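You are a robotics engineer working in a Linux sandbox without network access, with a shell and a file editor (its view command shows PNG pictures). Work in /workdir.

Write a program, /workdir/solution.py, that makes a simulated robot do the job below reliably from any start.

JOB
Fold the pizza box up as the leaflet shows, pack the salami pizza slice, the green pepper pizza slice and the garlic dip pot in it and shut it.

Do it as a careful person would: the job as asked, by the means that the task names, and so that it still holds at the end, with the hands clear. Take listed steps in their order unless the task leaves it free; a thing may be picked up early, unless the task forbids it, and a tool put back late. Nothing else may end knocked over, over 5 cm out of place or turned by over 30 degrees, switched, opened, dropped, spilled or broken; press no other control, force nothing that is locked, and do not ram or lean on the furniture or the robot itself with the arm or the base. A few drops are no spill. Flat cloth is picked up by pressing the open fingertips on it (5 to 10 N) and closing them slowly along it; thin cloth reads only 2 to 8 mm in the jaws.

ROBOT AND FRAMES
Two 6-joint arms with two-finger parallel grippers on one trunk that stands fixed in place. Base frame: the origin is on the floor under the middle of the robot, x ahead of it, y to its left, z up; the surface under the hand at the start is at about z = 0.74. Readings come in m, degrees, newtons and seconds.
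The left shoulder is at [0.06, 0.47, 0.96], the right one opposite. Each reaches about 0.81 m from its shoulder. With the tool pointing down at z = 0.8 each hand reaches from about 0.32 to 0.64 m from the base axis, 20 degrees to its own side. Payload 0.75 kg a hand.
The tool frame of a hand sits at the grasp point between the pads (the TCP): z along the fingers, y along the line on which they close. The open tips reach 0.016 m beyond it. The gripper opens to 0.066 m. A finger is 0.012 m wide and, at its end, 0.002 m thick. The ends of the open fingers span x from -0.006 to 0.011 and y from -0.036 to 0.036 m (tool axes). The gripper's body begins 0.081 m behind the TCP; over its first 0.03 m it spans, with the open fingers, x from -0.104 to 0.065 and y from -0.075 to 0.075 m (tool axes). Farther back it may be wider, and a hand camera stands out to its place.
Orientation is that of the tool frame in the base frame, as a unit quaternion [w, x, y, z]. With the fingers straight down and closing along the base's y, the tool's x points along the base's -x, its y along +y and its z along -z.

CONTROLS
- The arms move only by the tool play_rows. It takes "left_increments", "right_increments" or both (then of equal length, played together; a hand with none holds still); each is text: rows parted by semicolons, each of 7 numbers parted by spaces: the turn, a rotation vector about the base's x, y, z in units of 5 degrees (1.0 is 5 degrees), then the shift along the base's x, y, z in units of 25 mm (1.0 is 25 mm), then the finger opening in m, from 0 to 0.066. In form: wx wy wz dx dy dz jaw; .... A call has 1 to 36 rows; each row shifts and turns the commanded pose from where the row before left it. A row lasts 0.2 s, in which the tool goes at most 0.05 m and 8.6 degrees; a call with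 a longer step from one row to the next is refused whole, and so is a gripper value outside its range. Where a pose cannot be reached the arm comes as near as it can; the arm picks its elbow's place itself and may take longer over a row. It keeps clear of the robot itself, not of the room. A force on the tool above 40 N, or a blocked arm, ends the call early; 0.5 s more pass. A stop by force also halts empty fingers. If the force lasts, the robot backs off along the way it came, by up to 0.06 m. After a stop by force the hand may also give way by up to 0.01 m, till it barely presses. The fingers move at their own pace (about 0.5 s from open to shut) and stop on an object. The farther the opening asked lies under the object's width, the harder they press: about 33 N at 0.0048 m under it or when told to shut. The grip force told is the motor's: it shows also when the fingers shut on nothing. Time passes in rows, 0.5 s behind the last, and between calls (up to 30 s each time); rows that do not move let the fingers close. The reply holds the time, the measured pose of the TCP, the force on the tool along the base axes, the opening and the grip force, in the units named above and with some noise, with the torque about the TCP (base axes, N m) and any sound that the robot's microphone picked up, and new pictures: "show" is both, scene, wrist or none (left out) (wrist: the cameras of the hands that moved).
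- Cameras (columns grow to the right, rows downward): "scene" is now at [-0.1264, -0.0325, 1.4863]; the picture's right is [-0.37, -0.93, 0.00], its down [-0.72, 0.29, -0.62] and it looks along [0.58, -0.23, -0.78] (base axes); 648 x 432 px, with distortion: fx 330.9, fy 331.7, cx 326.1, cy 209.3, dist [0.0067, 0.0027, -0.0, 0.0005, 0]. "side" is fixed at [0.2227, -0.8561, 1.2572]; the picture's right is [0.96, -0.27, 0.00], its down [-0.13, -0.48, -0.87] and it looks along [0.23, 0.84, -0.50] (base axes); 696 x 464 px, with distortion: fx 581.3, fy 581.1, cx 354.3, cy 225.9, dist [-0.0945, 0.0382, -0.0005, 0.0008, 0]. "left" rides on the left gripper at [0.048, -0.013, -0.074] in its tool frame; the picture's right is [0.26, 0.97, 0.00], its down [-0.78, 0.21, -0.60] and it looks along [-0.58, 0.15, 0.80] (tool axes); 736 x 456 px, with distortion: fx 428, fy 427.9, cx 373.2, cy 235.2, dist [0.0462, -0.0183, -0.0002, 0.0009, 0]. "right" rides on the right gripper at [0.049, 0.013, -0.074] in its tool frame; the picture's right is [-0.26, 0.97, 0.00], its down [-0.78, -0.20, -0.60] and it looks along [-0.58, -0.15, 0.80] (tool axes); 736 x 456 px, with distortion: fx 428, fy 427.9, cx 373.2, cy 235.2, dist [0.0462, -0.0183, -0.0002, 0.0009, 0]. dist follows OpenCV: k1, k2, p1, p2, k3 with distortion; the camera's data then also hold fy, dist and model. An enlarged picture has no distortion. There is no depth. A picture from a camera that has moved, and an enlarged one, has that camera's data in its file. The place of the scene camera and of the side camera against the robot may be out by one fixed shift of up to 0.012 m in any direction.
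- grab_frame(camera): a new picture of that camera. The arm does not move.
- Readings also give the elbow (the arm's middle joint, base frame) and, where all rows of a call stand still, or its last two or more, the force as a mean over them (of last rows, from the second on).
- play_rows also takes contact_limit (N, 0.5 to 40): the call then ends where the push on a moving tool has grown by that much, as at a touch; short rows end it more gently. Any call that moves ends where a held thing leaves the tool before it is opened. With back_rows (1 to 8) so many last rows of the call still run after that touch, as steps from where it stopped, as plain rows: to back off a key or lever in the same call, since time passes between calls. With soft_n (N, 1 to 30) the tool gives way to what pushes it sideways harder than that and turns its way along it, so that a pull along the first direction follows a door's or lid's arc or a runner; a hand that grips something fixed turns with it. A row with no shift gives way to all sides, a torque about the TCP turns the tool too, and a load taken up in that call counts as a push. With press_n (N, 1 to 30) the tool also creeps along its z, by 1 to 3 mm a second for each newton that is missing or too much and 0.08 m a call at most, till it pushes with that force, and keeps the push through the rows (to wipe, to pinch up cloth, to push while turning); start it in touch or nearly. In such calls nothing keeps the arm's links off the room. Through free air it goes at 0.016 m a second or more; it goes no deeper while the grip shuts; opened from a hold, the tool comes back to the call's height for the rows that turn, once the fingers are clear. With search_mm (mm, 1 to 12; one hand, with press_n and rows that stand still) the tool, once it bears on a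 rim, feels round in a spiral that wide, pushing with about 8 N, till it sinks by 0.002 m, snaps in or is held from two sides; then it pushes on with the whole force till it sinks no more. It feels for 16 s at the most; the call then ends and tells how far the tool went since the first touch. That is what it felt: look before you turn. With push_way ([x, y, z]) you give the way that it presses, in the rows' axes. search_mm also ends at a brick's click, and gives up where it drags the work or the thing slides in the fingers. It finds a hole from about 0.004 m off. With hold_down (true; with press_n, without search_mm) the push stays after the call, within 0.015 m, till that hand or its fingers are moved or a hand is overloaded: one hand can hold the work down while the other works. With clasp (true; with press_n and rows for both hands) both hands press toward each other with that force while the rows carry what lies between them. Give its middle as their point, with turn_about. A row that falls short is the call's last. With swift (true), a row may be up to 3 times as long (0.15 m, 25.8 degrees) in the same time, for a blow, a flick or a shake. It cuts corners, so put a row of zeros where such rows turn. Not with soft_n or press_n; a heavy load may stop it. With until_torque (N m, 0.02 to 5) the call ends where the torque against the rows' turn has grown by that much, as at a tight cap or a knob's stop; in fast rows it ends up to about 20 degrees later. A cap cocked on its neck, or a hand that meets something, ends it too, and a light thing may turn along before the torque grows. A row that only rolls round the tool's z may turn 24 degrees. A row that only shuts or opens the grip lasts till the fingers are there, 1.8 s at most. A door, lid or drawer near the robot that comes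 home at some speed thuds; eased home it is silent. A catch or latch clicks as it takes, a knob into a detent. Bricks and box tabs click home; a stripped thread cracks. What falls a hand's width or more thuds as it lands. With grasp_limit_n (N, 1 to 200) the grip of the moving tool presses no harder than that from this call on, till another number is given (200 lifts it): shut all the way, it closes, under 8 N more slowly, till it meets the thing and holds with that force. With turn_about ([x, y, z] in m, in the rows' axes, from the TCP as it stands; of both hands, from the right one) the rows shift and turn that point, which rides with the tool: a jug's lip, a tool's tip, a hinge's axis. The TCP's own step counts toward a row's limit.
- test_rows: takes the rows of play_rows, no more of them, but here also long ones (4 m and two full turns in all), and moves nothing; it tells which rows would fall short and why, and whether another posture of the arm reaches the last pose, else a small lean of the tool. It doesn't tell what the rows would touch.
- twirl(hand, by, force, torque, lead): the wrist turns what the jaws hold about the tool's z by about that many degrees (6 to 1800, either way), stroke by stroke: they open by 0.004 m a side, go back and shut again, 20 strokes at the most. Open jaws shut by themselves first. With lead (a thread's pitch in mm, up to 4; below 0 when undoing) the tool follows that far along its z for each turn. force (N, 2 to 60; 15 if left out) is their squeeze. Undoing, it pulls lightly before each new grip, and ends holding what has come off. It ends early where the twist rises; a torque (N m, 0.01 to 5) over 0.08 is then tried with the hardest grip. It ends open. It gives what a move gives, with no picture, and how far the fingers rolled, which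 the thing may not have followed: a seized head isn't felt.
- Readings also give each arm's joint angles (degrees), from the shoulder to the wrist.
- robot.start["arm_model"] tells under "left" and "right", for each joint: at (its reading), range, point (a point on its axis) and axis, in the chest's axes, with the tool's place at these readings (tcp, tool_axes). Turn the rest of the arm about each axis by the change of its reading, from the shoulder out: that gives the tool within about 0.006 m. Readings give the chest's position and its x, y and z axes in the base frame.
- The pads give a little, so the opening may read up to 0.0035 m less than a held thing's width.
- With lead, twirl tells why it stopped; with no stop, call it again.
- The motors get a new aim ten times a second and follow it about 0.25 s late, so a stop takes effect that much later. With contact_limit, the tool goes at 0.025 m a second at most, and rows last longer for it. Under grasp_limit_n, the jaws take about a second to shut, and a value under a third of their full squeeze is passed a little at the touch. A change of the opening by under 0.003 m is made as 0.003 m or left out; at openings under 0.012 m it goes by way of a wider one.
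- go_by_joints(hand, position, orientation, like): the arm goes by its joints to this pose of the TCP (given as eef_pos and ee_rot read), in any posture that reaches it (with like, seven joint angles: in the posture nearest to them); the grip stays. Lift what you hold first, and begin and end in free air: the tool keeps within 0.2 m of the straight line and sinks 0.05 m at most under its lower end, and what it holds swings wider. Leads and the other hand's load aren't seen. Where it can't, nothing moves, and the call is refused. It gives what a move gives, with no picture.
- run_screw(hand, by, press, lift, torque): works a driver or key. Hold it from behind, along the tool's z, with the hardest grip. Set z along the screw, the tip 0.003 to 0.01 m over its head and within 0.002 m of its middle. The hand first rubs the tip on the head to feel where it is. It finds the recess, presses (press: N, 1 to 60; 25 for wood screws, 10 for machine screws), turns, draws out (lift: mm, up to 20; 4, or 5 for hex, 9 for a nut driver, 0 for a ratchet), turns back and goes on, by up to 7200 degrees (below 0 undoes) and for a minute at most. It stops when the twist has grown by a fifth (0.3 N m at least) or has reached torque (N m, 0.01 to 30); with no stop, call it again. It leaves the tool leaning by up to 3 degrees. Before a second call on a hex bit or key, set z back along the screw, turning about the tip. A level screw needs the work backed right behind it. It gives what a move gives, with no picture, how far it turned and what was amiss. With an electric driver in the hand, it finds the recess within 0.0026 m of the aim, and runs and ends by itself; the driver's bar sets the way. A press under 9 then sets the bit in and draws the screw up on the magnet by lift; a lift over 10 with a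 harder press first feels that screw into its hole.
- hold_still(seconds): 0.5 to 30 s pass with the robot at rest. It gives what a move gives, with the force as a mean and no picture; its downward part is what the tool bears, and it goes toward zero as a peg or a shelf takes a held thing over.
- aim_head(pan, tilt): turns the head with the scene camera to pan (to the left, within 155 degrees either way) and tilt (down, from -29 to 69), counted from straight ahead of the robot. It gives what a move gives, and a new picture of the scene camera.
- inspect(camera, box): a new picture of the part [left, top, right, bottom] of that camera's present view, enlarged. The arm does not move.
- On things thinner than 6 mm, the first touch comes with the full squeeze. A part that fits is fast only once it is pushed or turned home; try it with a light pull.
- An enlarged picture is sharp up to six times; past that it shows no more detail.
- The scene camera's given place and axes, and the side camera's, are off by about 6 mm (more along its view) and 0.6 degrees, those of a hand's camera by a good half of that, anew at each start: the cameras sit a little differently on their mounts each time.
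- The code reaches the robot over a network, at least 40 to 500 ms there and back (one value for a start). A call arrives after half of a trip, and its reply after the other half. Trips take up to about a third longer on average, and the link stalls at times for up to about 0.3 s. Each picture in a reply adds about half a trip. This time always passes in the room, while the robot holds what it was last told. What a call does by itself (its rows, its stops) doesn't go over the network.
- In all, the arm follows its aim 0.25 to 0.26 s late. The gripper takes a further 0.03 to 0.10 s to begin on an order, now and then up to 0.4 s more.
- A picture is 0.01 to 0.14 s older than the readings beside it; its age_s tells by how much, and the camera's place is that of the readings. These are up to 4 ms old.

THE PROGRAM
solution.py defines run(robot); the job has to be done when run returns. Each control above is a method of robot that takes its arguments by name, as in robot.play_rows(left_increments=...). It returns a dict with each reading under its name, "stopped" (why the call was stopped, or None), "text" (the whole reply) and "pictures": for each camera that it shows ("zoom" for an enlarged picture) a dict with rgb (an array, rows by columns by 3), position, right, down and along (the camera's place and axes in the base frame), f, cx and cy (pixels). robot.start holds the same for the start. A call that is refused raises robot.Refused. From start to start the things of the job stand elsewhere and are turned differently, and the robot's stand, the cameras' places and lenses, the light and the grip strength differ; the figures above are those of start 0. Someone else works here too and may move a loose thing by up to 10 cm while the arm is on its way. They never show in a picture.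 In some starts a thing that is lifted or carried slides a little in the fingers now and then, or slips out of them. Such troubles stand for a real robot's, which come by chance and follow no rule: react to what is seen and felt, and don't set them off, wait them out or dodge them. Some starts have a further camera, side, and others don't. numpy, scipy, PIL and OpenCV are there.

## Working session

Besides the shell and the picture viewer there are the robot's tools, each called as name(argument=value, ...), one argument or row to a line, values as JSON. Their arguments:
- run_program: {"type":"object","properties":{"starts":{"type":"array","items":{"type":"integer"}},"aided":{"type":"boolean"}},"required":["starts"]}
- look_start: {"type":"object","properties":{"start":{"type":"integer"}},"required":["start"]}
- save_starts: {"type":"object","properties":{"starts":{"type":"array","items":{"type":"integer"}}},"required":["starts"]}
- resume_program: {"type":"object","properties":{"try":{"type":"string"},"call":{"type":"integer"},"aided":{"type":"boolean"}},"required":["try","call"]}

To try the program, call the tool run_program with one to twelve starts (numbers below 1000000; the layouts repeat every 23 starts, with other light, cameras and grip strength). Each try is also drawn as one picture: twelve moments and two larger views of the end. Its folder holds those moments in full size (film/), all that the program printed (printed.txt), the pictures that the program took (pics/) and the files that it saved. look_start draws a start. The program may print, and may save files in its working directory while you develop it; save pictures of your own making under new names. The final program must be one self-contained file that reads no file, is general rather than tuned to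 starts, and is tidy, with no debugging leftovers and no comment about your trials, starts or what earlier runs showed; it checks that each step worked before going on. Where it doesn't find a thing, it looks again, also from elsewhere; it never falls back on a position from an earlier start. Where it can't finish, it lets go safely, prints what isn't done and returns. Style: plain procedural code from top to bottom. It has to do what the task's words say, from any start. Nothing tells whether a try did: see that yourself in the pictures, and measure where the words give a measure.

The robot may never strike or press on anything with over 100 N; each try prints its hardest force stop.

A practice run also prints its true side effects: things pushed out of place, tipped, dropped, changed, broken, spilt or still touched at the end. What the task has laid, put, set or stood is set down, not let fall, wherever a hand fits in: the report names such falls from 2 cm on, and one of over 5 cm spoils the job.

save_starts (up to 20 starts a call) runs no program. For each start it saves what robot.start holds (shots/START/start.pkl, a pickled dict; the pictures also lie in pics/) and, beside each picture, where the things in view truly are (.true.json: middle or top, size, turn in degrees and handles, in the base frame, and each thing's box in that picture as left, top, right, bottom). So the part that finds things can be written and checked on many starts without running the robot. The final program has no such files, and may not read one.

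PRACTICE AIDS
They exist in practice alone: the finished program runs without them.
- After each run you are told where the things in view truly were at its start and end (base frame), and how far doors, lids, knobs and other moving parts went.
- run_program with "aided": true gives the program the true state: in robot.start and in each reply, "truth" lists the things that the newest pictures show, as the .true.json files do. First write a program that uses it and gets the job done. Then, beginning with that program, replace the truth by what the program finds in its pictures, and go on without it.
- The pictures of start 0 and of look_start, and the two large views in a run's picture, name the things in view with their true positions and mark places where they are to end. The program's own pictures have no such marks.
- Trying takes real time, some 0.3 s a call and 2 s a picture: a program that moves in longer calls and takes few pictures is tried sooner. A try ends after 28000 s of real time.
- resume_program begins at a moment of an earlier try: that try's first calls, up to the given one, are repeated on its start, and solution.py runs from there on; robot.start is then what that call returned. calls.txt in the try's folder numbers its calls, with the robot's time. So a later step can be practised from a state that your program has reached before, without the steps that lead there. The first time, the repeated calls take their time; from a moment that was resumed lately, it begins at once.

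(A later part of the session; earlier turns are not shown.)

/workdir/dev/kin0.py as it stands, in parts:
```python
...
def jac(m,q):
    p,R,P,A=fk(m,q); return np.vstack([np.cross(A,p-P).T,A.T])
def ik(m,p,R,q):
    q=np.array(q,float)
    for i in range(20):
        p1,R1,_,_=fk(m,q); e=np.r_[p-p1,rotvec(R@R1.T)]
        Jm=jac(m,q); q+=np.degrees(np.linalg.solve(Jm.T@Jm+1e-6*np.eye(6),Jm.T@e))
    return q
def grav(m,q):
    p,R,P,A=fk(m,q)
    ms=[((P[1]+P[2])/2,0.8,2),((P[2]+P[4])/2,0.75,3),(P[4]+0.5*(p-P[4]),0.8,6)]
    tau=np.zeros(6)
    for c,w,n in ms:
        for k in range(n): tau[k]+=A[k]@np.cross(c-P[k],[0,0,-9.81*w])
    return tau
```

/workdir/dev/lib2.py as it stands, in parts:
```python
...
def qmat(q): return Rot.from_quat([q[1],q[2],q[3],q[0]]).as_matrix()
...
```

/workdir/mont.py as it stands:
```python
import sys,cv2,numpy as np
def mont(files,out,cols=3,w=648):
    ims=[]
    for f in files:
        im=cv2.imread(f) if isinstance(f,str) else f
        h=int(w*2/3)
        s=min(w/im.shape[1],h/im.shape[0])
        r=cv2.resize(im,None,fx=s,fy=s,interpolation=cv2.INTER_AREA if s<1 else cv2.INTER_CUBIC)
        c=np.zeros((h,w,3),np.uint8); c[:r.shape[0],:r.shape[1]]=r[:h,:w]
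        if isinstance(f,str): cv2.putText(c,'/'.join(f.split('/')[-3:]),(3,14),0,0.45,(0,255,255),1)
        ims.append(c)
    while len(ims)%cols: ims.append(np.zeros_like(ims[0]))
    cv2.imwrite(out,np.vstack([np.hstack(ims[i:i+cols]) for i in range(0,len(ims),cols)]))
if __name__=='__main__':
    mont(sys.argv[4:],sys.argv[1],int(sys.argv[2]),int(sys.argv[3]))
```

```bash
cd /workdir; ls; ls dev runs; cat dev/lib2.py
```

```text
dev
geo.py
last.sh
m.png
mont.py
pics
runs
shots
solution.py
start0
summ.py
dev:
arm15.py
cal1.py
cal2.py
cal3.py
e1.py
e2.py
e3.py
e4.py
e5.py
kin0.py
lagfit.py
lib0.py
lib1.py
lib2.py
stiff.py
stiff2.py
tips.py
vis0.py

runs:
003_start0
004_start15
005_start15
006_start15
007_start15
008_start15
import numpy as np, cv2, pickle
from scipy.spatial.transform import Rotation as Rot
np.set_printoptions(precision=1,suppress=True,linewidth=200)
G={}
LOG=[]
HANDS=('left','right')
JJ=[0,1,3,4,5,6]
def rv(v): return cv2.Rodrigues(np.array(v,float))[0]
def Rx(a): return rv([np.radians(a),0,0])
def Ry(a): return rv([0,np.radians(a),0])
def Rz(a): return rv([0,0,np.radians(a)])
DOWN=np.diag([-1.,1.,-1.])
def qmat(q): return Rot.from_quat([q[1],q[2],q[3],q[0]]).as_matrix()
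def rotvec(R): return Rot.from_matrix(R).as_rotvec()
def note(*a):
    with open('log.txt','a') as f: print(*a,file=f)
def fk(h,q):
    m=G['arm'][h];R=np.eye(3);t=np.array([0,0,0.96]);P=[];A=[]
    for k,j in enumerate(JJ):
        a=np.array(m['axis'][j]);a=a/np.linalg.norm(a);p=np.array(m['point'][j])
        P.append(R@p+t);A.append(R@a)
        Q=rv(a*np.radians(q[k]-m['at'][j])); t=t+R@(p-Q@p);R=R@Q
    p=R@np.array(m['tcp'])+t;A=np.array(A)
    return p,R@np.array(m['tool_axes']).T,np.vstack([np.cross(A,p-np.array(P)).T,A.T])
def ik(h,p,R,q):
    q=np.array(q,float)
    for i in range(30):
        p1,R1,Jm=fk(h,q); e=np.r_[p-p1,rotvec(R@R1.T)]
        if np.abs(e).max()<1e-4: break
        d=np.degrees(np.linalg.solve(Jm.T@Jm+1e-4*np.eye(6),Jm.T@e)); q+=d*min(1,20/np.abs(d).max())
    return q
def joints(h): return np.array(G['S'][h+'_joint angles'])[JJ]
STIFF=np.array([43,265,227,10,37,10.4])
FRIC=np.array([0.18,0.68,0.45,0.08,0.1,0.27])
def rpose(h): return np.array(G['S'][h+'_eef_pos']),qmat(G['S'][h+'_ee_rot'])
def qtrue(h): return ik(h,*rpose(h),joints(h))+G['off'][h]
def pose(h): return fk(h,qtrue(h))[:2]
def sag(h,q,R,Jm):
    t=0.45*9.81*0.2*Jm[3:].T@np.cross(R[:,2],[0,0,-1.])
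    return np.array([0,-0.55,-0.95,-1.1*t[3],0,0])
def call(name,tag='',**kw):
    r=getattr(G['robot'],name)(**kw)
    G['n']+=1
    if 'left_eef_pos' in r: G['S']=r
    if 'truth' in r: G['T'].update({t['name'].replace('pizza box ',''):t for t in r['truth']})
    d={k:v for k,v in r.items() if k!='pictures'}
    d['pictures']={c:{k:v for k,v in p.items() if k!='rgb'} for c,p in r.get('pictures',{}).items()}
    for c,p in r.get('pictures',{}).items(): cv2.imwrite('p%03d_%s.jpg'%(G['n'],c),p['rgb'][:,:,::-1],[1,95])
    d.update(n=G['n'],name=name,tag=tag,kw=kw,cmd=dict(G['cmd']),goal=dict(G['goal']))
    LOG.append(d)
    if r.get('stopped'): note(G['n'],tag,'STOP',r['stopped'])
    for l in r['text'].split('\n'):
        if any(w in l for w in('sound','heard','short','click','thud')): note(G['n'],tag,l)
    return r
def init(robot):
    G.update(robot=robot,S=robot.start,n=0,arm=robot.start.get('arm_model',ARM),T={})
    G['T'].update({t['name'].replace('pizza box ',''):t for t in robot.start.get('truth',[])})
    G['off']={'left':np.array([0.78,-0.08,0.5,-2.61,-1.04,3.45]),'right':np.array([-0.99,-0.01,-0.7,1.95,2.1,-2.27])}
    G['cmd']={h:(rpose(h)[0]+[0.0025,-0.0015 if h=='left' else 0.0015,0.0075],DOWN) for h in HANDS}
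    G['q']={h:qtrue(h) for h in HANDS};G['dir']={h:np.zeros(6) for h in HANDS};G['F']={h:np.zeros(3) for h in HANDS}
    G['goal']={h:(*pose(h),robot.start[h+'_finger_gap'],np.zeros(6)) for h in HANDS}
    G['bias']={h:np.zeros(6) for h in HANDS}
    G['jaw']={h:min(0.066,max(0,robot.start[h+'_finger_gap'])) for h in HANDS}
    LOG.append({k:v for k,v in robot.start.items() if k!='pictures'})
def dump(): pickle.dump(LOG,open('log.pkl','wb'))
def line(a,b,step=0.03,turn=7,n=None):
    (p0,R0),(p1,R1)=a[:2],b[:2]
    w=rotvec(R1@R0.T)
    if n is None: n=max(1,int(np.ceil(max(np.linalg.norm(p1-p0)/step,np.degrees(np.linalg.norm(w))/turn,np.linalg.norm(b[3][:3]-a[3][:3])/4))))
    j1=a[2] if b[2] is None else b[2]
    return [(p0+(p1-p0)*k/n,rv(w*k/n)@R0,a[2]+(j1-a[2])*k/n,a[3]+(b[3]-a[3])*k/n) for k in range(1,n+1)]
def chain(h,ways,step=0.03,turn=7):
    out=[];a=G['goal'][h]
    for b in ways: out+=line(a,b,step,turn);a=out[-1]
    return out
def resync(h):
    G['cmd'][h]=rpose(h);G['goal'][h]=(*pose(h),G['goal'][h][2],np.zeros(6));G['q'][h]=qtrue(h)
def play(paths,tag='',**kw):
    n=max(len(p) for p in paths.values())
    for i in range(0,n,36):
        a={}
        for h,path in paths.items():
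            rows=[]
            for k in range(i,min(n,i+36)):
                e=path[min(k,len(path)-1)]
                q=ik(h,e[0],e[1],G['q'][h]); G['dir'][h]=np.clip(G['dir'][h]+(q-G['q'][h])/0.1,-1,1);G['q'][h]=q
                _,R,Jm=fk(h,q)
                p,R,_=fk(h,q-G['off'][h]+FRIC*G['dir'][h]+sag(h,q,R,Jm)+G['bias'][h]+np.degrees(Jm.T@e[3]/STIFF))
                p0,R0=G['cmd'][h]
                w=np.degrees(rotvec(R@R0.T));d=p-p0
                w*=min(1,8.5/(np.linalg.norm(w)+1e-9));d*=min(1,0.049/(np.linalg.norm(d)+1e-9))
                rows.append(' '.join('%.4f'%x for x in [*w/5,*d/0.025,min(0.066,max(0,e[2]))]))
                G['cmd'][h]=(p0+d,rv(np.radians(w))@R0);G['goal'][h]=e
            a[h+'_increments']=';'.join(rows)
        k2=dict(kw)
        if i+36<n: k2.pop('show',None)
        r=call('play_rows',tag,**a,**k2)
        if r['stopped']:
            for h in paths: resync(h)
            break
    return r
def go(h,*ways,step=0.03,turn=7,tag='',rest=1,**kw):
    c=chain(h,ways,step,turn);return play({h:c+[c[-1]]*rest},tag,**kw)
def both(L,R,step=0.03,turn=7,tag='',**kw):
    a,b=chain('left',L,step,turn),chain('right',R,step,turn);return play({'left':a+a[-1:],'right':b+b[-1:]},tag,**kw)
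def err(h):
    p,R=pose(h);g=G['goal'][h];return np.r_[g[0]-p,rotvec(g[1]@R.T)]
def settle(*hs,n=2,tol=0.0012):
    for i in range(n):
        if all(np.linalg.norm(err(h)[:3])<tol for h in hs): break
        for h in hs:
            q=qtrue(h);G['bias'][h]=G['bias'][h]+np.clip(G['q'][h]-q,-2,2);G['q'][h]=q
        play({h:[G['goal'][h]]*3 for h in hs},'settle')
def boxframe():
    t=G['T']['pizza box'];c=np.array(t['centre']);c[2]=0.74;a=t['yaw']-180
    G['box']=(c,Rz(a))
def at(P,R,tip=(1,0,16),jaw=None,F=(0,0,0)):
    c,B=G['box'];Rw=B@R;t=Rw@np.array(tip,float)/1000;F=B@np.array(F,float)
    return c+B@np.array(P,float)/1000-t,Rw,None if jaw is None else jaw/1000,np.r_[F,np.cross(t,F)]
def where(h,tip=(0,0,16)):
    c,B=G['box'];p,R=pose(h);return B.T@(p+R@np.array(tip,float)/1000-c)*1000
def status(tag,h,tip=(0,0,16),parts=()):
    c,B=G['box'];t=G['T']['pizza box']
    note(G['n'],tag,h[0],'tip',where(h,tip),'err',B.T@err(h)[:3]*1000,np.degrees(B.T@err(h)[3:]),'F',B.T@G['S'][h+'_ft_force'],'gap %.1f'%(1000*G['S'][h+'_finger_gap']),'box',B.T@(t['centre']-c)*1000,t['yaw'],t['tilt'],[G['T'].get(p,{}).get('now') for p in parts])
def zoom(P,size=0.1,cam='scene'):
    c=G['cams'][cam];cb,B=G['box'];d=cb+B@np.array(P)/1000-c['position'];z=d@c['along'];u=c['f']*(d@c['right'])/z+c['cx'];v=c['f']*(d@c['down'])/z+c['cy'];s=c['f']*size/z
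    return call('inspect',camera=cam,box=[int(u-s*.75),int(v-s/2),int(u+s*.75),int(v+s/2)])
def run(robot):
    init(robot)
    try: main(robot)
    finally: dump()
```

```bash
cd /workdir; cat dev/e5.py; cat dev/arm15.py | cut -c1-600; cat dev/vis0.py
```

```text
def main(robot):
    boxframe()
    r=call('aim_head',pan=5,tilt=55); G['cams']={'scene':r['pictures']['scene'],'side':SIDE}
    h='left'; ps=['right side']
    def W(b,g,jaw,z=4.4,F=0,x=-79.5):
        return at((x,0,z),Ry(b)@Rz(-90)@DOWN,(1,g/2,16),jaw=jaw,F=(0,0,-F))
    def st(tag):
        g=G['S'][h+'_finger_gap']*1000
        status(tag,h,(1,g/2,16),ps); note('      B',where(h,(1,-g/2,16)),G['S'][h+'_gripper_force'])
        return g
    both([at((-60,150,200),Rz(-45)@DOWN,jaw=66),W(-2.6,66,66,z=50)],[at((0,-450,250),DOWN,jaw=66)])
    for lim,b0 in[(16,-5),(24,-5),(16,-8)]:
        call('grab_frame',camera='scene');boxframe()
        go(h,W(b0,66,66,z=40),W(b0,66,66,z=14));settle(h)
        go(h,W(b0,66,66,F=0),W(b0,66,66,F=24),step=0.004);st('press')
        go(h,W(b0,61,54,F=24),rest=5,grasp_limit_n=lim,show='both');g=st('pinch')
        go(h,W(25,g,g-7,F=22),turn=3,rest=1,show='both');g=st('tilt')
        if G['T']['right side']['now']>8: break
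        go(h,W(25,g,g,z=40))
    for k in range(3):
        go(h,W(25,g+4,min(66,g+8),F=18),rest=3,show='scene');g=st('release')
        go(h,W(0,g,g,F=14),turn=4,rest=2,show='scene');g=st('back')
        for i in range(4):
            g0=g
            go(h,W(0,g-5,g-10,F=22),rest=3,show='scene');g=st('pinch')
            if g>g0-6: break
        for b in(8,16,25):
            go(h,W(b,g-4,max(0,g-14),F=20),turn=2,rest=3,show='both');g=st('tilt %d'%b)
        if g<15: break
    go(h,W(25,g,g+10,F=0,z=10),W(0,40,40,z=90),show='both');st('end')
ARM={'left': {'at': [55.2, 32.22, 0.0, 57.65, 0.1, 91.59, 54.88], 'range': [[-175.0, 175.0], [-104.0, 70.0], [0.0, 0.0], [2.0, 178.0], [-175.0, 175.0], [-105.0, 126.0], [-175.0, 175.0]], 'point': [[0.06, 0.47, -0.048], [0.06, 0.47, 0.0], [0.06, 0.47, 0.0], [0.18, 0.2973, 0.2221], [0.2942, 0.1331, 0.2225], [0.3512, 0.0509, 0.2228], [0.3496, 0.053, 0.118]], 'axis': [[0.0, 0.0, -1.0], [0.8212, 0.5707, 0.0], [0.0, 0.0, 0.0], [0.8212, 0.5707, 0.0], [-0.5707, 0.8212, -0.0023], [0.8212, 0.5707, -0.0018], [0.016, -0.0198, 0.9997]], 'slides': [False, False, False, False, False, False, False], 'tcp': [0
SIDE={'position': [0.0426, -0.802, 1.1558], 'right': [0.8217, -0.5699, 0.0], 'down': [-0.2052, -0.2959, -0.9329], 'along': [0.5317, 0.7666, -0.3601], 'f': 581.3, 'cx': 354.3, 'cy': 225.9, 'fy': 581.1, 'dist': [-0.0945, 0.0382, -0.0005, 0.0008, 0.0], 'model': 'radial', 'age_s': 0.085}
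import numpy as np,cv2,pickle,json,glob
from scipy.spatial.transform import Rotation as Rot
from scipy.optimize import least_squares
from scipy.spatial import cKDTree
np.set_printoptions(precision=2,suppress=True,linewidth=200)
def rv(v): return Rot.from_rotvec(v).as_matrix()
def qmat(q): return Rot.from_quat([q[1],q[2],q[3],q[0]]).as_matrix()
def rotvec(R): return Rot.from_matrix(R).as_rotvec()
HALF=[(0,200.2),(32,200.2),(34,203.1),(66,203.1),(68,200.2),(86,200.2),(89,146.8),(92.5,146.8),(92.5,96),(95,94),(95,153.5),(128.5,153.5),(138.8,133),(138.8,94),(140.6,94),(140.6,-94),(138.5,-94),(138.5,-130),(128.5,-149.3),(94.5,-149.3),(94.5,-94),(91.3,-96),(91.3,-146),(87.5,-146),(87.5,-152),(95,-153.5),(101,-156.5),(109,-163),(118.5,-176),(128,-197),(128,-305.5),(87.5,-321),(87.5,-328),(81.5,-329),(70.5,-368.3),(0,-368.3)]
OUT=np.array(HALF+[(-x,y) for x,y in HALF[-2:0:-1]])/1000
SL=[np.array([(s*32,88.2),(s*68.5,88.2),(s*68.5,92.8),(s*32,92.8)])[::s]/1000 for s in(1,-1)]
def samp(poly,d=0.0005):
    P=[];N=[]
    for a,b in zip(poly,np.roll(poly,-1,0)):
        L=np.linalg.norm(b-a);n=max(1,int(L/d));t=(np.arange(n)+.5)/n
        P.append(a+(b-a)*t[:,None]);N.append(np.tile([-(b-a)[1]/L,(b-a)[0]/L],(n,1)))
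    return np.vstack(P),np.vstack(N)
MP,MN=[np.vstack(x) for x in zip(*[samp(p) for p in [OUT]+SL])]
TREE=cKDTree(MP)
def K(c): return np.array([[c['f'],0,c['cx']],[0,c.get('fy',c['f']),c['cy']],[0,0,1.]])
def camR(c):
    R=np.array([c['right'],c['down'],c['along']]).T
    u,s,vt=np.linalg.svd(R);return u@vt
def rays(c,uv):
    x=cv2.undistortPoints(np.array(uv,float).reshape(-1,1,2),K(c),np.array(c.get('dist',np.zeros(5)),float)).reshape(-1,2)
    return np.c_[x,np.ones(len(x))]
def proj(c,P,p=None,R=None):
    if p is None: p,R=np.array(c['position']),camR(c)
    d=(np.array(P).reshape(-1,3)-p)@R
    return cv2.projectPoints(d,np.zeros(3),np.zeros(3),K(c),np.array(c.get('dist',np.zeros(5)),float))[0].reshape(-1,2)
def edges(rgb):
    f=cv2.GaussianBlur(rgb.astype('f4'),(0,0),0.8); r,g,b=f[...,0],f[...,1],f[...,2]
    m=((r-g)>0.02*(r+g))&(r>70)&(r>b*1.1)
    lvl=np.median((r-g)[m]); rl=np.median(r[m])
    m=((r-g)>0.35*lvl)&(r>0.55*rl)&(r>b*1.1)
    dark=cv2.morphologyEx((f.max(2)<0.62*rl).astype('u1'),cv2.MORPH_OPEN,np.ones((13,13),'u1'))
    dark=cv2.dilate(dark,np.ones((13,13),'u1'))
    m=m.astype('u1'); cs,_=cv2.findContours(m,cv2.RETR_LIST,cv2.CHAIN_APPROX_NONE)
    uv=np.vstack([c[:,0] for c in cs if len(c)>40]); H,W=m.shape
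    ok=(uv[:,0]>3)&(uv[:,1]>4)&(uv[:,0]<W-4)&(uv[:,1]<H-4)&(dark[uv[:,1],uv[:,0]]==0)
    return uv[ok][::2].astype(float)
def onplane(d,p,R,z=0.743):
    w=d@R.T; t=(z-p[2])/np.minimum(w[:,2],-1e-3); return p+w*t[:,None],t/np.maximum(-w[:,2],0.05)**.5
```

```bash
cd /workdir; ls start0/pics runs/008_start15 runs/008_start15/pics runs/003_start0/pics | head -120; cat runs/008_start15/log.txt
```

```text
runs/003_start0/pics:
000_left.json
000_left.png
000_right.json
000_right.png
000_scene.json
000_scene.png
000_side.json
000_side.png
001_left.json
001_left.png
001_right.json
001_right.png
001_scene.json
001_scene.png
002_scene.json
002_scene.png
003_zoom.json
003_zoom.png
004_zoom.json
004_zoom.png
005_zoom.json
005_zoom.png
006_zoom.json
006_zoom.png
007_zoom.json
007_zoom.png
008_zoom.json
008_zoom.png
009_zoom.json
009_zoom.png
010_zoom.json
010_zoom.png

runs/008_start15:
calls.txt
film
film.png
log.pkl
log.txt
p001_scene.jpg
p003_scene.jpg
p008_left.jpg
p008_scene.jpg
p009_left.jpg
p009_scene.jpg
p011_scene.jpg
p016_left.jpg
p016_scene.jpg
p017_left.jpg
p017_scene.jpg
p019_scene.jpg
p023_left.jpg
p023_scene.jpg
p024_left.jpg
p024_scene.jpg
p026_scene.jpg
p027_scene.jpg
p028_scene.jpg
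p029_scene.jpg
p030_scene.jpg
p031_scene.jpg
p032_left.jpg
p032_scene.jpg
p033_left.jpg
p033_scene.jpg
p034_left.jpg
p034_scene.jpg
p035_left.jpg
p035_scene.jpg
pics
printed.txt
solution.py

runs/008_start15/pics:
000_left.json
000_left.png
000_right.json
000_right.png
000_scene.json
000_scene.png
000_side.json
000_side.png
001_scene.json
001_scene.png
003_scene.json
003_scene.png
009_left.json
009_left.png
009_scene.json
009_scene.png
010_left.json
010_left.png
010_scene.json
010_scene.png
012_scene.json
012_scene.png
018_left.json
018_left.png
018_scene.json
018_scene.png
019_left.json
019_left.png
019_scene.json
019_scene.png
021_scene.json
021_scene.png
026_left.json
026_left.png
026_scene.json
026_scene.png
027_left.json
027_left.png
027_scene.json
027_scene.png
029_scene.json
029_scene.png
030_scene.json
030_scene.png
031_scene.json
7 press l tip [-79.6   1.3   6.2] err [-1.2  0.3 -2.6] [ 1.4 -1.2 -3.3] F [ 5.3  1.8 24.9] gap 64.2 box [0. 0. 1.] 178.0 0 [0.0]
      B [-143.6   -2.5    2. ] 0.0
8 pinch l tip [-89.4   0.6   4.3] err [ 5.9  0.9 -1.3] [ 0.9 -2.2 -3.3] F [-3.8  7.3 27.3] gap 54.2 box [0. 0. 1.] 178.0 0 [0.0]
      B [-143.5   -2.6    1.7] 0.7
9 tilt l tip [-88.6   1.    4.5] err [ 6.8 -1.   2. ] [-2.1  2.1  3.3] F [-17.9  10.3  31.3] gap 47.1 box [0. 0. 1.] 178.0 0 [0.1]
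      B [-131.9    2.8   22.9] 0.1
15 press l tip [-80.7   4.6   5. ] err [-0.1 -2.9 -1.8] [ 1.1 -2.  -3.3] F [ 3.4  1.3 27.8] gap 64.5 box [0. 0. 2.] 178.0 0 [0.1]
      B [-145.     0.8    1.6] 0.0
16 pinch l tip [-88.    4.2   4.3] err [ 4.4 -2.8 -1.3] [ 0.4 -2.3 -3.1] F [-6.4  8.6 31.2] gap 54.2 box [-1. -0.  1.] 178.0 0 [0.1]
      B [-142.     1.3    1.7] 0.2
17  STOP stopped in row 12 (left hand): the force on the tool passed its limit at 40 N (the readings are from after the stop); the commanded pose is now the measured one
17 tilt l tip [-85.6   3.9   4.9] err [0. 0. 0.] [-0. -0. -0.] F [ 5.5 -4.6  2.5] gap 50.2 box [0. 0. 1.] 178.0 0 [0.0]
      B [-132.4    5.5   22.9] 0.1
22 press l tip [-82.4   5.4   8.4] err [ 1.5 -3.5 -5.4] [ 0.9 -2.2 -3.5] F [ 2.9  5.  34.4] gap 64.2 box [0. 0. 2.] 178.0 0 [0.0]
      B [-146.2    1.4    2. ] 0.1
23  STOP stopped in row 2 (left hand): the force on the tool passed its limit at 40 N (the readings are from after the stop); the commanded pose is now the measured one
23 pinch l tip [-88.2   5.1   7.3] err [0. 0. 0.] [ 0. -0.  0.] F [-0.3  1.1  0.6] gap 58.0 box [0. 0. 2.] 178.0 0 [0.0]
      B [-145.8    1.3    1.9] 0.1
24 tilt l tip [-91.2   1.5   4.2] err [ 7.6 -1.7  2. ] [-1.1 -0.4  2.7] F [-18.6  11.1  30.3] gap 49.3 box [ 1. -1.  1.] 178.0 0 [0.0]
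      B [-135.6    3.2   25.4] 0.0
26 release l tip [-78.8   3.5   4.5] err [-0.4 -3.7 -0.3] [-0.2 -0.3  1.1] F [-5.9  4.8 28.1] gap 54.2 box [ 6.1 -2.8  1. ] 178.0 0 [0.0]
      B [-127.8    4.3   27.6] 0.1
27 back l tip [-79.3   2.7   4.6] err [-1.1 -2.1 -1.1] [ 0.7 -2.  -1.7] F [ 7.6 -2.8  9.8] gap 53.6 box [ 6.1 -2.8  1. ] 178.0 0 [0.0]
      B [-132.8    1.1    6.5] 0.3
28 pinch l tip [-83.5   2.4   4.3] err [ 0.6 -1.9 -0.7] [ 0.4 -2.2 -1.6] F [-5.6  9.4 25.9] gap 43.1 box [ 4.1 -2.9  1. ] 178.0 0 [0.0]
      B [-126.6    1.2    6. ] 0.1
29 pinch l tip [-84.7   2.2   4.4] err [ 1.9 -1.9 -0.6] [ 0.3 -2.1 -1.4] F [-6.3  8.4 26.8] gap 32.9 box [ 3.1 -2.9  1. ] 178.0 0 [0.0]
      B [-117.5    1.4    5.6] 0.1
30 pinch l tip [-85.3   1.8   4.1] err [ 2.6 -1.6 -0.2] [ 0.2 -2.4 -1.1] F [-3.7  5.9 26.9] gap 22.9 box [ 2.1 -2.9  1. ] 178.0 0 [0.0]
      B [-108.2    1.4    5.1] 0.2
31 pinch l tip [-86.5   1.7   4.4] err [ 3.3 -1.7 -0.2] [ 0.1 -2.3 -1. ] F [-8.2  8.3 27.2] gap 11.8 box [ 1.1 -3.   1. ] 178.0 0 [0.0]
      B [-98.3   1.5   4.8] 0.1
32 tilt 8 l tip [-85.8   1.7   4.1] err [ 2.  -1.6  0.9] [-0.2 -1.5  0.8] F [-8.5  8.  25.4] gap 0.0 box [ 1.1 -3.   1. ] 178.0 0 [0.0]
      B [-85.8   1.7   4.1] 0.0
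33 tilt 16 l tip [-84.3   0.7   4. ] err [ 6.7 -0.2 -0.1] [-1.  -0.5  2.7] F [-17.5  13.1  29.6] gap 0.0 box [ 2.1 -3.9  1. ] 178.0 0 [0.0]
      B [-84.3   0.7   4. ] 0.2
34 tilt 25 l tip [-82.6  -0.1   4.1] err [ 5.1  0.9 -0.6] [-1.4  0.6  3.8] F [-20.3  11.3  31.1] gap 0.0 box [ 3.2 -4.9  1. ] 178.0 0 [0.0]
      B [-82.6  -0.1   4.1] 0.1
35 end l tip [-80.6  -5.2  89.5] err [ 0.6  4.9 -0.1] [ 0.5 -1.6  0.3] F [ 7.3 -9.1 -2.7] gap 40.0 box [ 9.3 -7.7  2. ] 178.0 0 [0.0]
      B [-120.6   -5.    90.6] 0.1
```

View /workdir/start0/pics/000_side.png

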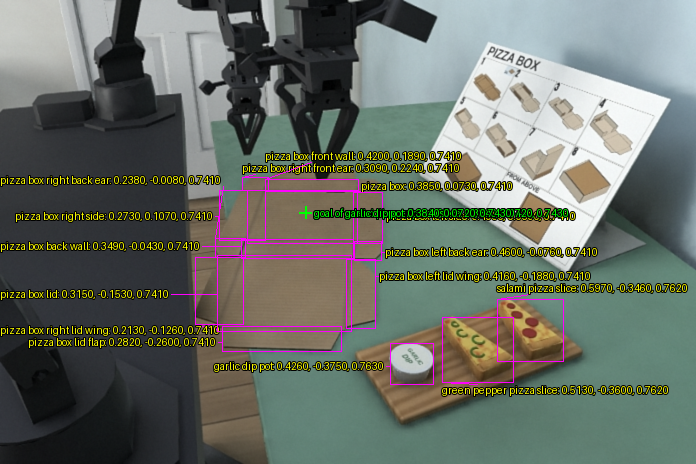

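```bash
cd /workdir/dev; cat stiff2.py; cat kin0.py | head -40; python3 - <<'E'
import pickle
L=pickle.load(open('/workdir/runs/008_start15/log.pkl','rb'))
print(L[7]['text'])
print(L[0].keys())
E
```

```text
from kin0 import *
X=[];Y=[];Fs=[]
for run in('006_start15','007_start15','008_start15'):
  L=pickle.load(open(f'../runs/{run}/log.pkl','rb')); am=L[0]['arm_model']
  for d in L[1:]:
    if d['name']!='play_rows' or d['stopped']: continue
    for h in('left','right'):
        if h+'_increments' not in d['kw']: continue
        m=am[h]; q=np.array(d[h+'_joint angles'])[J]; Jm=jac(m,q); tp,tR=np.array(d[h+'_eef_pos']),qmat(d[h+'_ee_rot'])
        lag=ik(m,*d['cmd'][h],q)-ik(m,tp,tR,q)
        X.append(lag);Y.append(-Jm.T@np.r_[d[h+'_ft_force'],d[h+'_moment']]);Fs.append((run,d['n'],h,Jm,np.r_[d[h+'_ft_force'],d[h+'_moment']],grav(m,q)))
X=np.array(X);Y=np.array(Y)
for j in range(6):
    A=np.c_[np.radians(X[:,j]),np.ones(len(X))]; k=np.linalg.lstsq(A,Y[:,j],rcond=None)[0]; print(j,k,np.std(A@k-Y[:,j]),np.std(Y[:,j]))
for x,y,f in list(zip(X,Y,Fs))[-32:]: print(f[0][:3],f[1],f[2][0],x,y,f[4])
from vis0 import *
J=[0,1,3,4,5,6]
def fk(m,q):
    R=np.eye(3);t=np.array([0,0,0.96]);P=[];A=[]
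    for k,j in enumerate(J):
        a=np.array(m['axis'][j]);a=a/np.linalg.norm(a);p=np.array(m['point'][j])
        P.append(R@p+t);A.append(R@a)
        Q=rv(a*np.radians(q[k]-m['at'][j])); t=t+R@(p-Q@p);R=R@Q
    return R@np.array(m['tcp'])+t,R@np.array(m['tool_axes']).T,np.array(P),np.array(A)
def jac(m,q):
    p,R,P,A=fk(m,q); return np.vstack([np.cross(A,p-P).T,A.T])
def ik(m,p,R,q):
    q=np.array(q,float)
    for i in range(20):
        p1,R1,_,_=fk(m,q); e=np.r_[p-p1,rotvec(R@R1.T)]
        Jm=jac(m,q); q+=np.degrees(np.linalg.solve(Jm.T@Jm+1e-6*np.eye(6),Jm.T@e))
    return q
def grav(m,q):
    p,R,P,A=fk(m,q)
    ms=[((P[1]+P[2])/2,0.8,2),((P[2]+P[4])/2,0.75,3),(P[4]+0.5*(p-P[4]),0.8,6)]
    tau=np.zeros(6)
    for c,w,n in ms:
        for k in range(n): tau[k]+=A[k]@np.cross(c-P[k],[0,0,-9.81*w])
    return tau
time: 13.7
left_eef_pos: [0.3182, 0.1271, 0.761]
left_ee_rot: [0.023, 0.703, 0.711, 0.002]
left_ft_force: [5.4, 1.6, 24.9]
left_moment: [0.12, 0.37, -0.28]
left_finger_gap: 0.0642
left_gripper_force: 0.0
left_joint angles: [53.3, 33.2, 0.0, 103.3, -0.9, 40.9, -35.4]
left_elbow: [0.1879, 0.2979, 1.178]
right_eef_pos: [0.4213, -0.3248, 1.0049]
right_ee_rot: [0.021, 0.025, 0.999, -0.011]
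right_ft_force: [6.2, 2.0, 0.2]
right_moment: [0.06, 0.01, 0.11]
right_finger_gap: 0.066
right_gripper_force: 0.1
right_joint angles: [23.0, 5.4, 0.0, 94.0, -2.2, 79.0, 26.2]
right_elbow: [0.1401, -0.4359, 1.253]
left joints allow a turn about the tool's z of: [140.0, -210.0]
chest position: [-0.0001, -0.0001, 0.9599]
chest axes: [[1.0, 0.0, 0.0], [0.0, 1.0, 0.0001], [0.0, -0.0001, 1.0]]
head pan, tilt: [5.0, 54.9]
dict_keys(['stopped', 'text', 'time', 'left_eef_pos', 'left_ee_rot', 'left_ft_force', 'left_moment', 'left_finger_gap', 'left_gripper_force', 'left_joint angles', 'left_elbow', 'right_eef_pos', 'right_ee_rot', 'right_ft_force', 'right_moment', 'right_finger_gap', 'right_gripper_force', 'right_joint angles', 'right_elbow', 'chest position', 'chest axes', 'head pan, tilt', 'truth', 'arm_model'])
```

```bash
cd /workdir; python3 mont.py m.png 2 700 runs/008_start15/p008_left.jpg runs/008_start15/p008_scene.jpg runs/008_start15/film/$(ls runs/008_start15/film | sed -n 3p) runs/008_start15/p034_left.jpg; ls runs/008_start15/film
```

```text
00_0s.png
01_6s.png
02_16s.png
03_28s.png
04_36s.png
05_45s.png
06_50s.png
07_58s.png
08_62s.png
09_68s.png
10_74s.png
11_78s.png
```

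View /workdir/m.png

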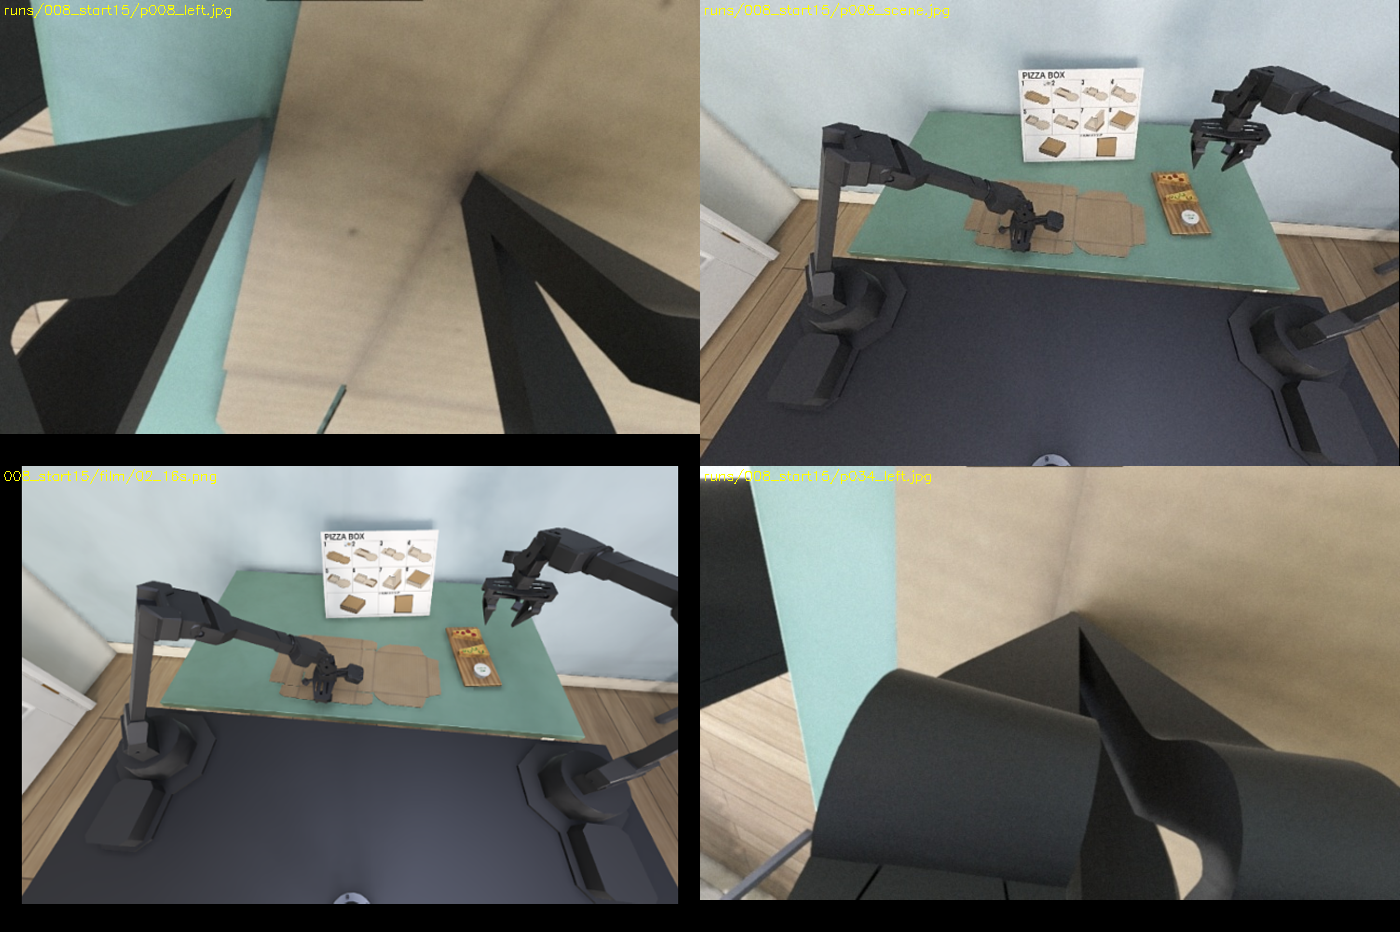

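```bash
cd /workdir/dev; python3 stiff2.py | head -8
```

```text
0 [73.49  0.1 ] 0.5115058267689069 1.1268442227943642
1 [193.02   0.59] 1.8904240254285076 5.427202611786886
2 [212.28   2.23] 1.537582368293525 3.1905000649209434
3 [33.12  0.04] 0.43668114414270914 0.737285988456444
4 [94.48 -0.15] 1.3883003673665646 1.8946531045545876
5 [ 5.24 -0.09] 0.21118992779784396 0.22282500452745552
007 18 l [-1.62  2.62 -0.89 -0.93 -2.03 -0.23] [-2.73  9.81 -0.97 -1.27 -5.01 -0.06] [-16.6   10.1   29.8    0.    -0.12   0.06]
007 20 l [ 0.08 -0.96  0.4   0.22  0.19  0.31] [ 0.49 -0.34  2.88  0.18  2.03  0.07] [ 7.7  -7.7  -3.1   0.07  0.11 -0.07]
```

```bash
cd /workdir/dev; cat > stiff3.py <<'E'
from kin0 import *
D=[]
for run in('006_start15','007_start15','008_start15'):
  L=pickle.load(open(f'../runs/{run}/log.pkl','rb')); am=L[0]['arm_model']
  for d in L[1:]:
    if d['name']!='play_rows' or d['stopped']: continue
    for h in('left','right'):
        if h+'_increments' not in d['kw']: continue
        m=am[h]; q=np.array(d[h+'_joint angles'])[J]; Jm=jac(m,q); tp,tR=np.array(d[h+'_eef_pos']),qmat(d[h+'_ee_rot'])
        lag=np.radians(ik(m,*d['cmd'][h],q)-ik(m,tp,tR,q))
        D.append((Jm,lag,grav(m,q),np.array(d[h+'_ft_force']),np.array(d[h+'_moment'])))
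print(len(D))
for name in('pos','full','damp'):
  def res(x):
    o=[]
    for Jm,lag,g,F,M in D:
        t=x[:6]*lag-x[6]*g
        if name=='pos': f=-np.linalg.pinv(Jm[:3].T)@t
        elif name=='full': f=-np.linalg.solve(Jm.T,t)[:3]
        else: f=-np.linalg.solve(Jm@Jm.T+np.diag([x[7]]*3+[x[8]]*3)**2,Jm@t)[:3]
        o.append(f-F)
    return np.ravel(o)
  r=least_squares(res,[80,250,225,40,110,20,0,0.01,1],loss='soft_l1'); print(name,r.x,np.std(r.fun),np.median(abs(r.fun)))
E
python3 stiff3.py
```

```text
87
pos [    66.7     195.65     97.59    -26.53    141.24 389185.44      0.        0.01      1.  ] 3.6946312281714127 2.5925766532967724
full [113.04 133.45  56.38 -50.08  30.37  29.15  -0.11   0.01   1.  ] 5.290058053387306 2.7285358685875094
damp [ 140.18  302.47  204.34 -143.11  202.45 -101.57   -0.02    0.21    1.15] 3.5659886288495763 2.216442879729026
```

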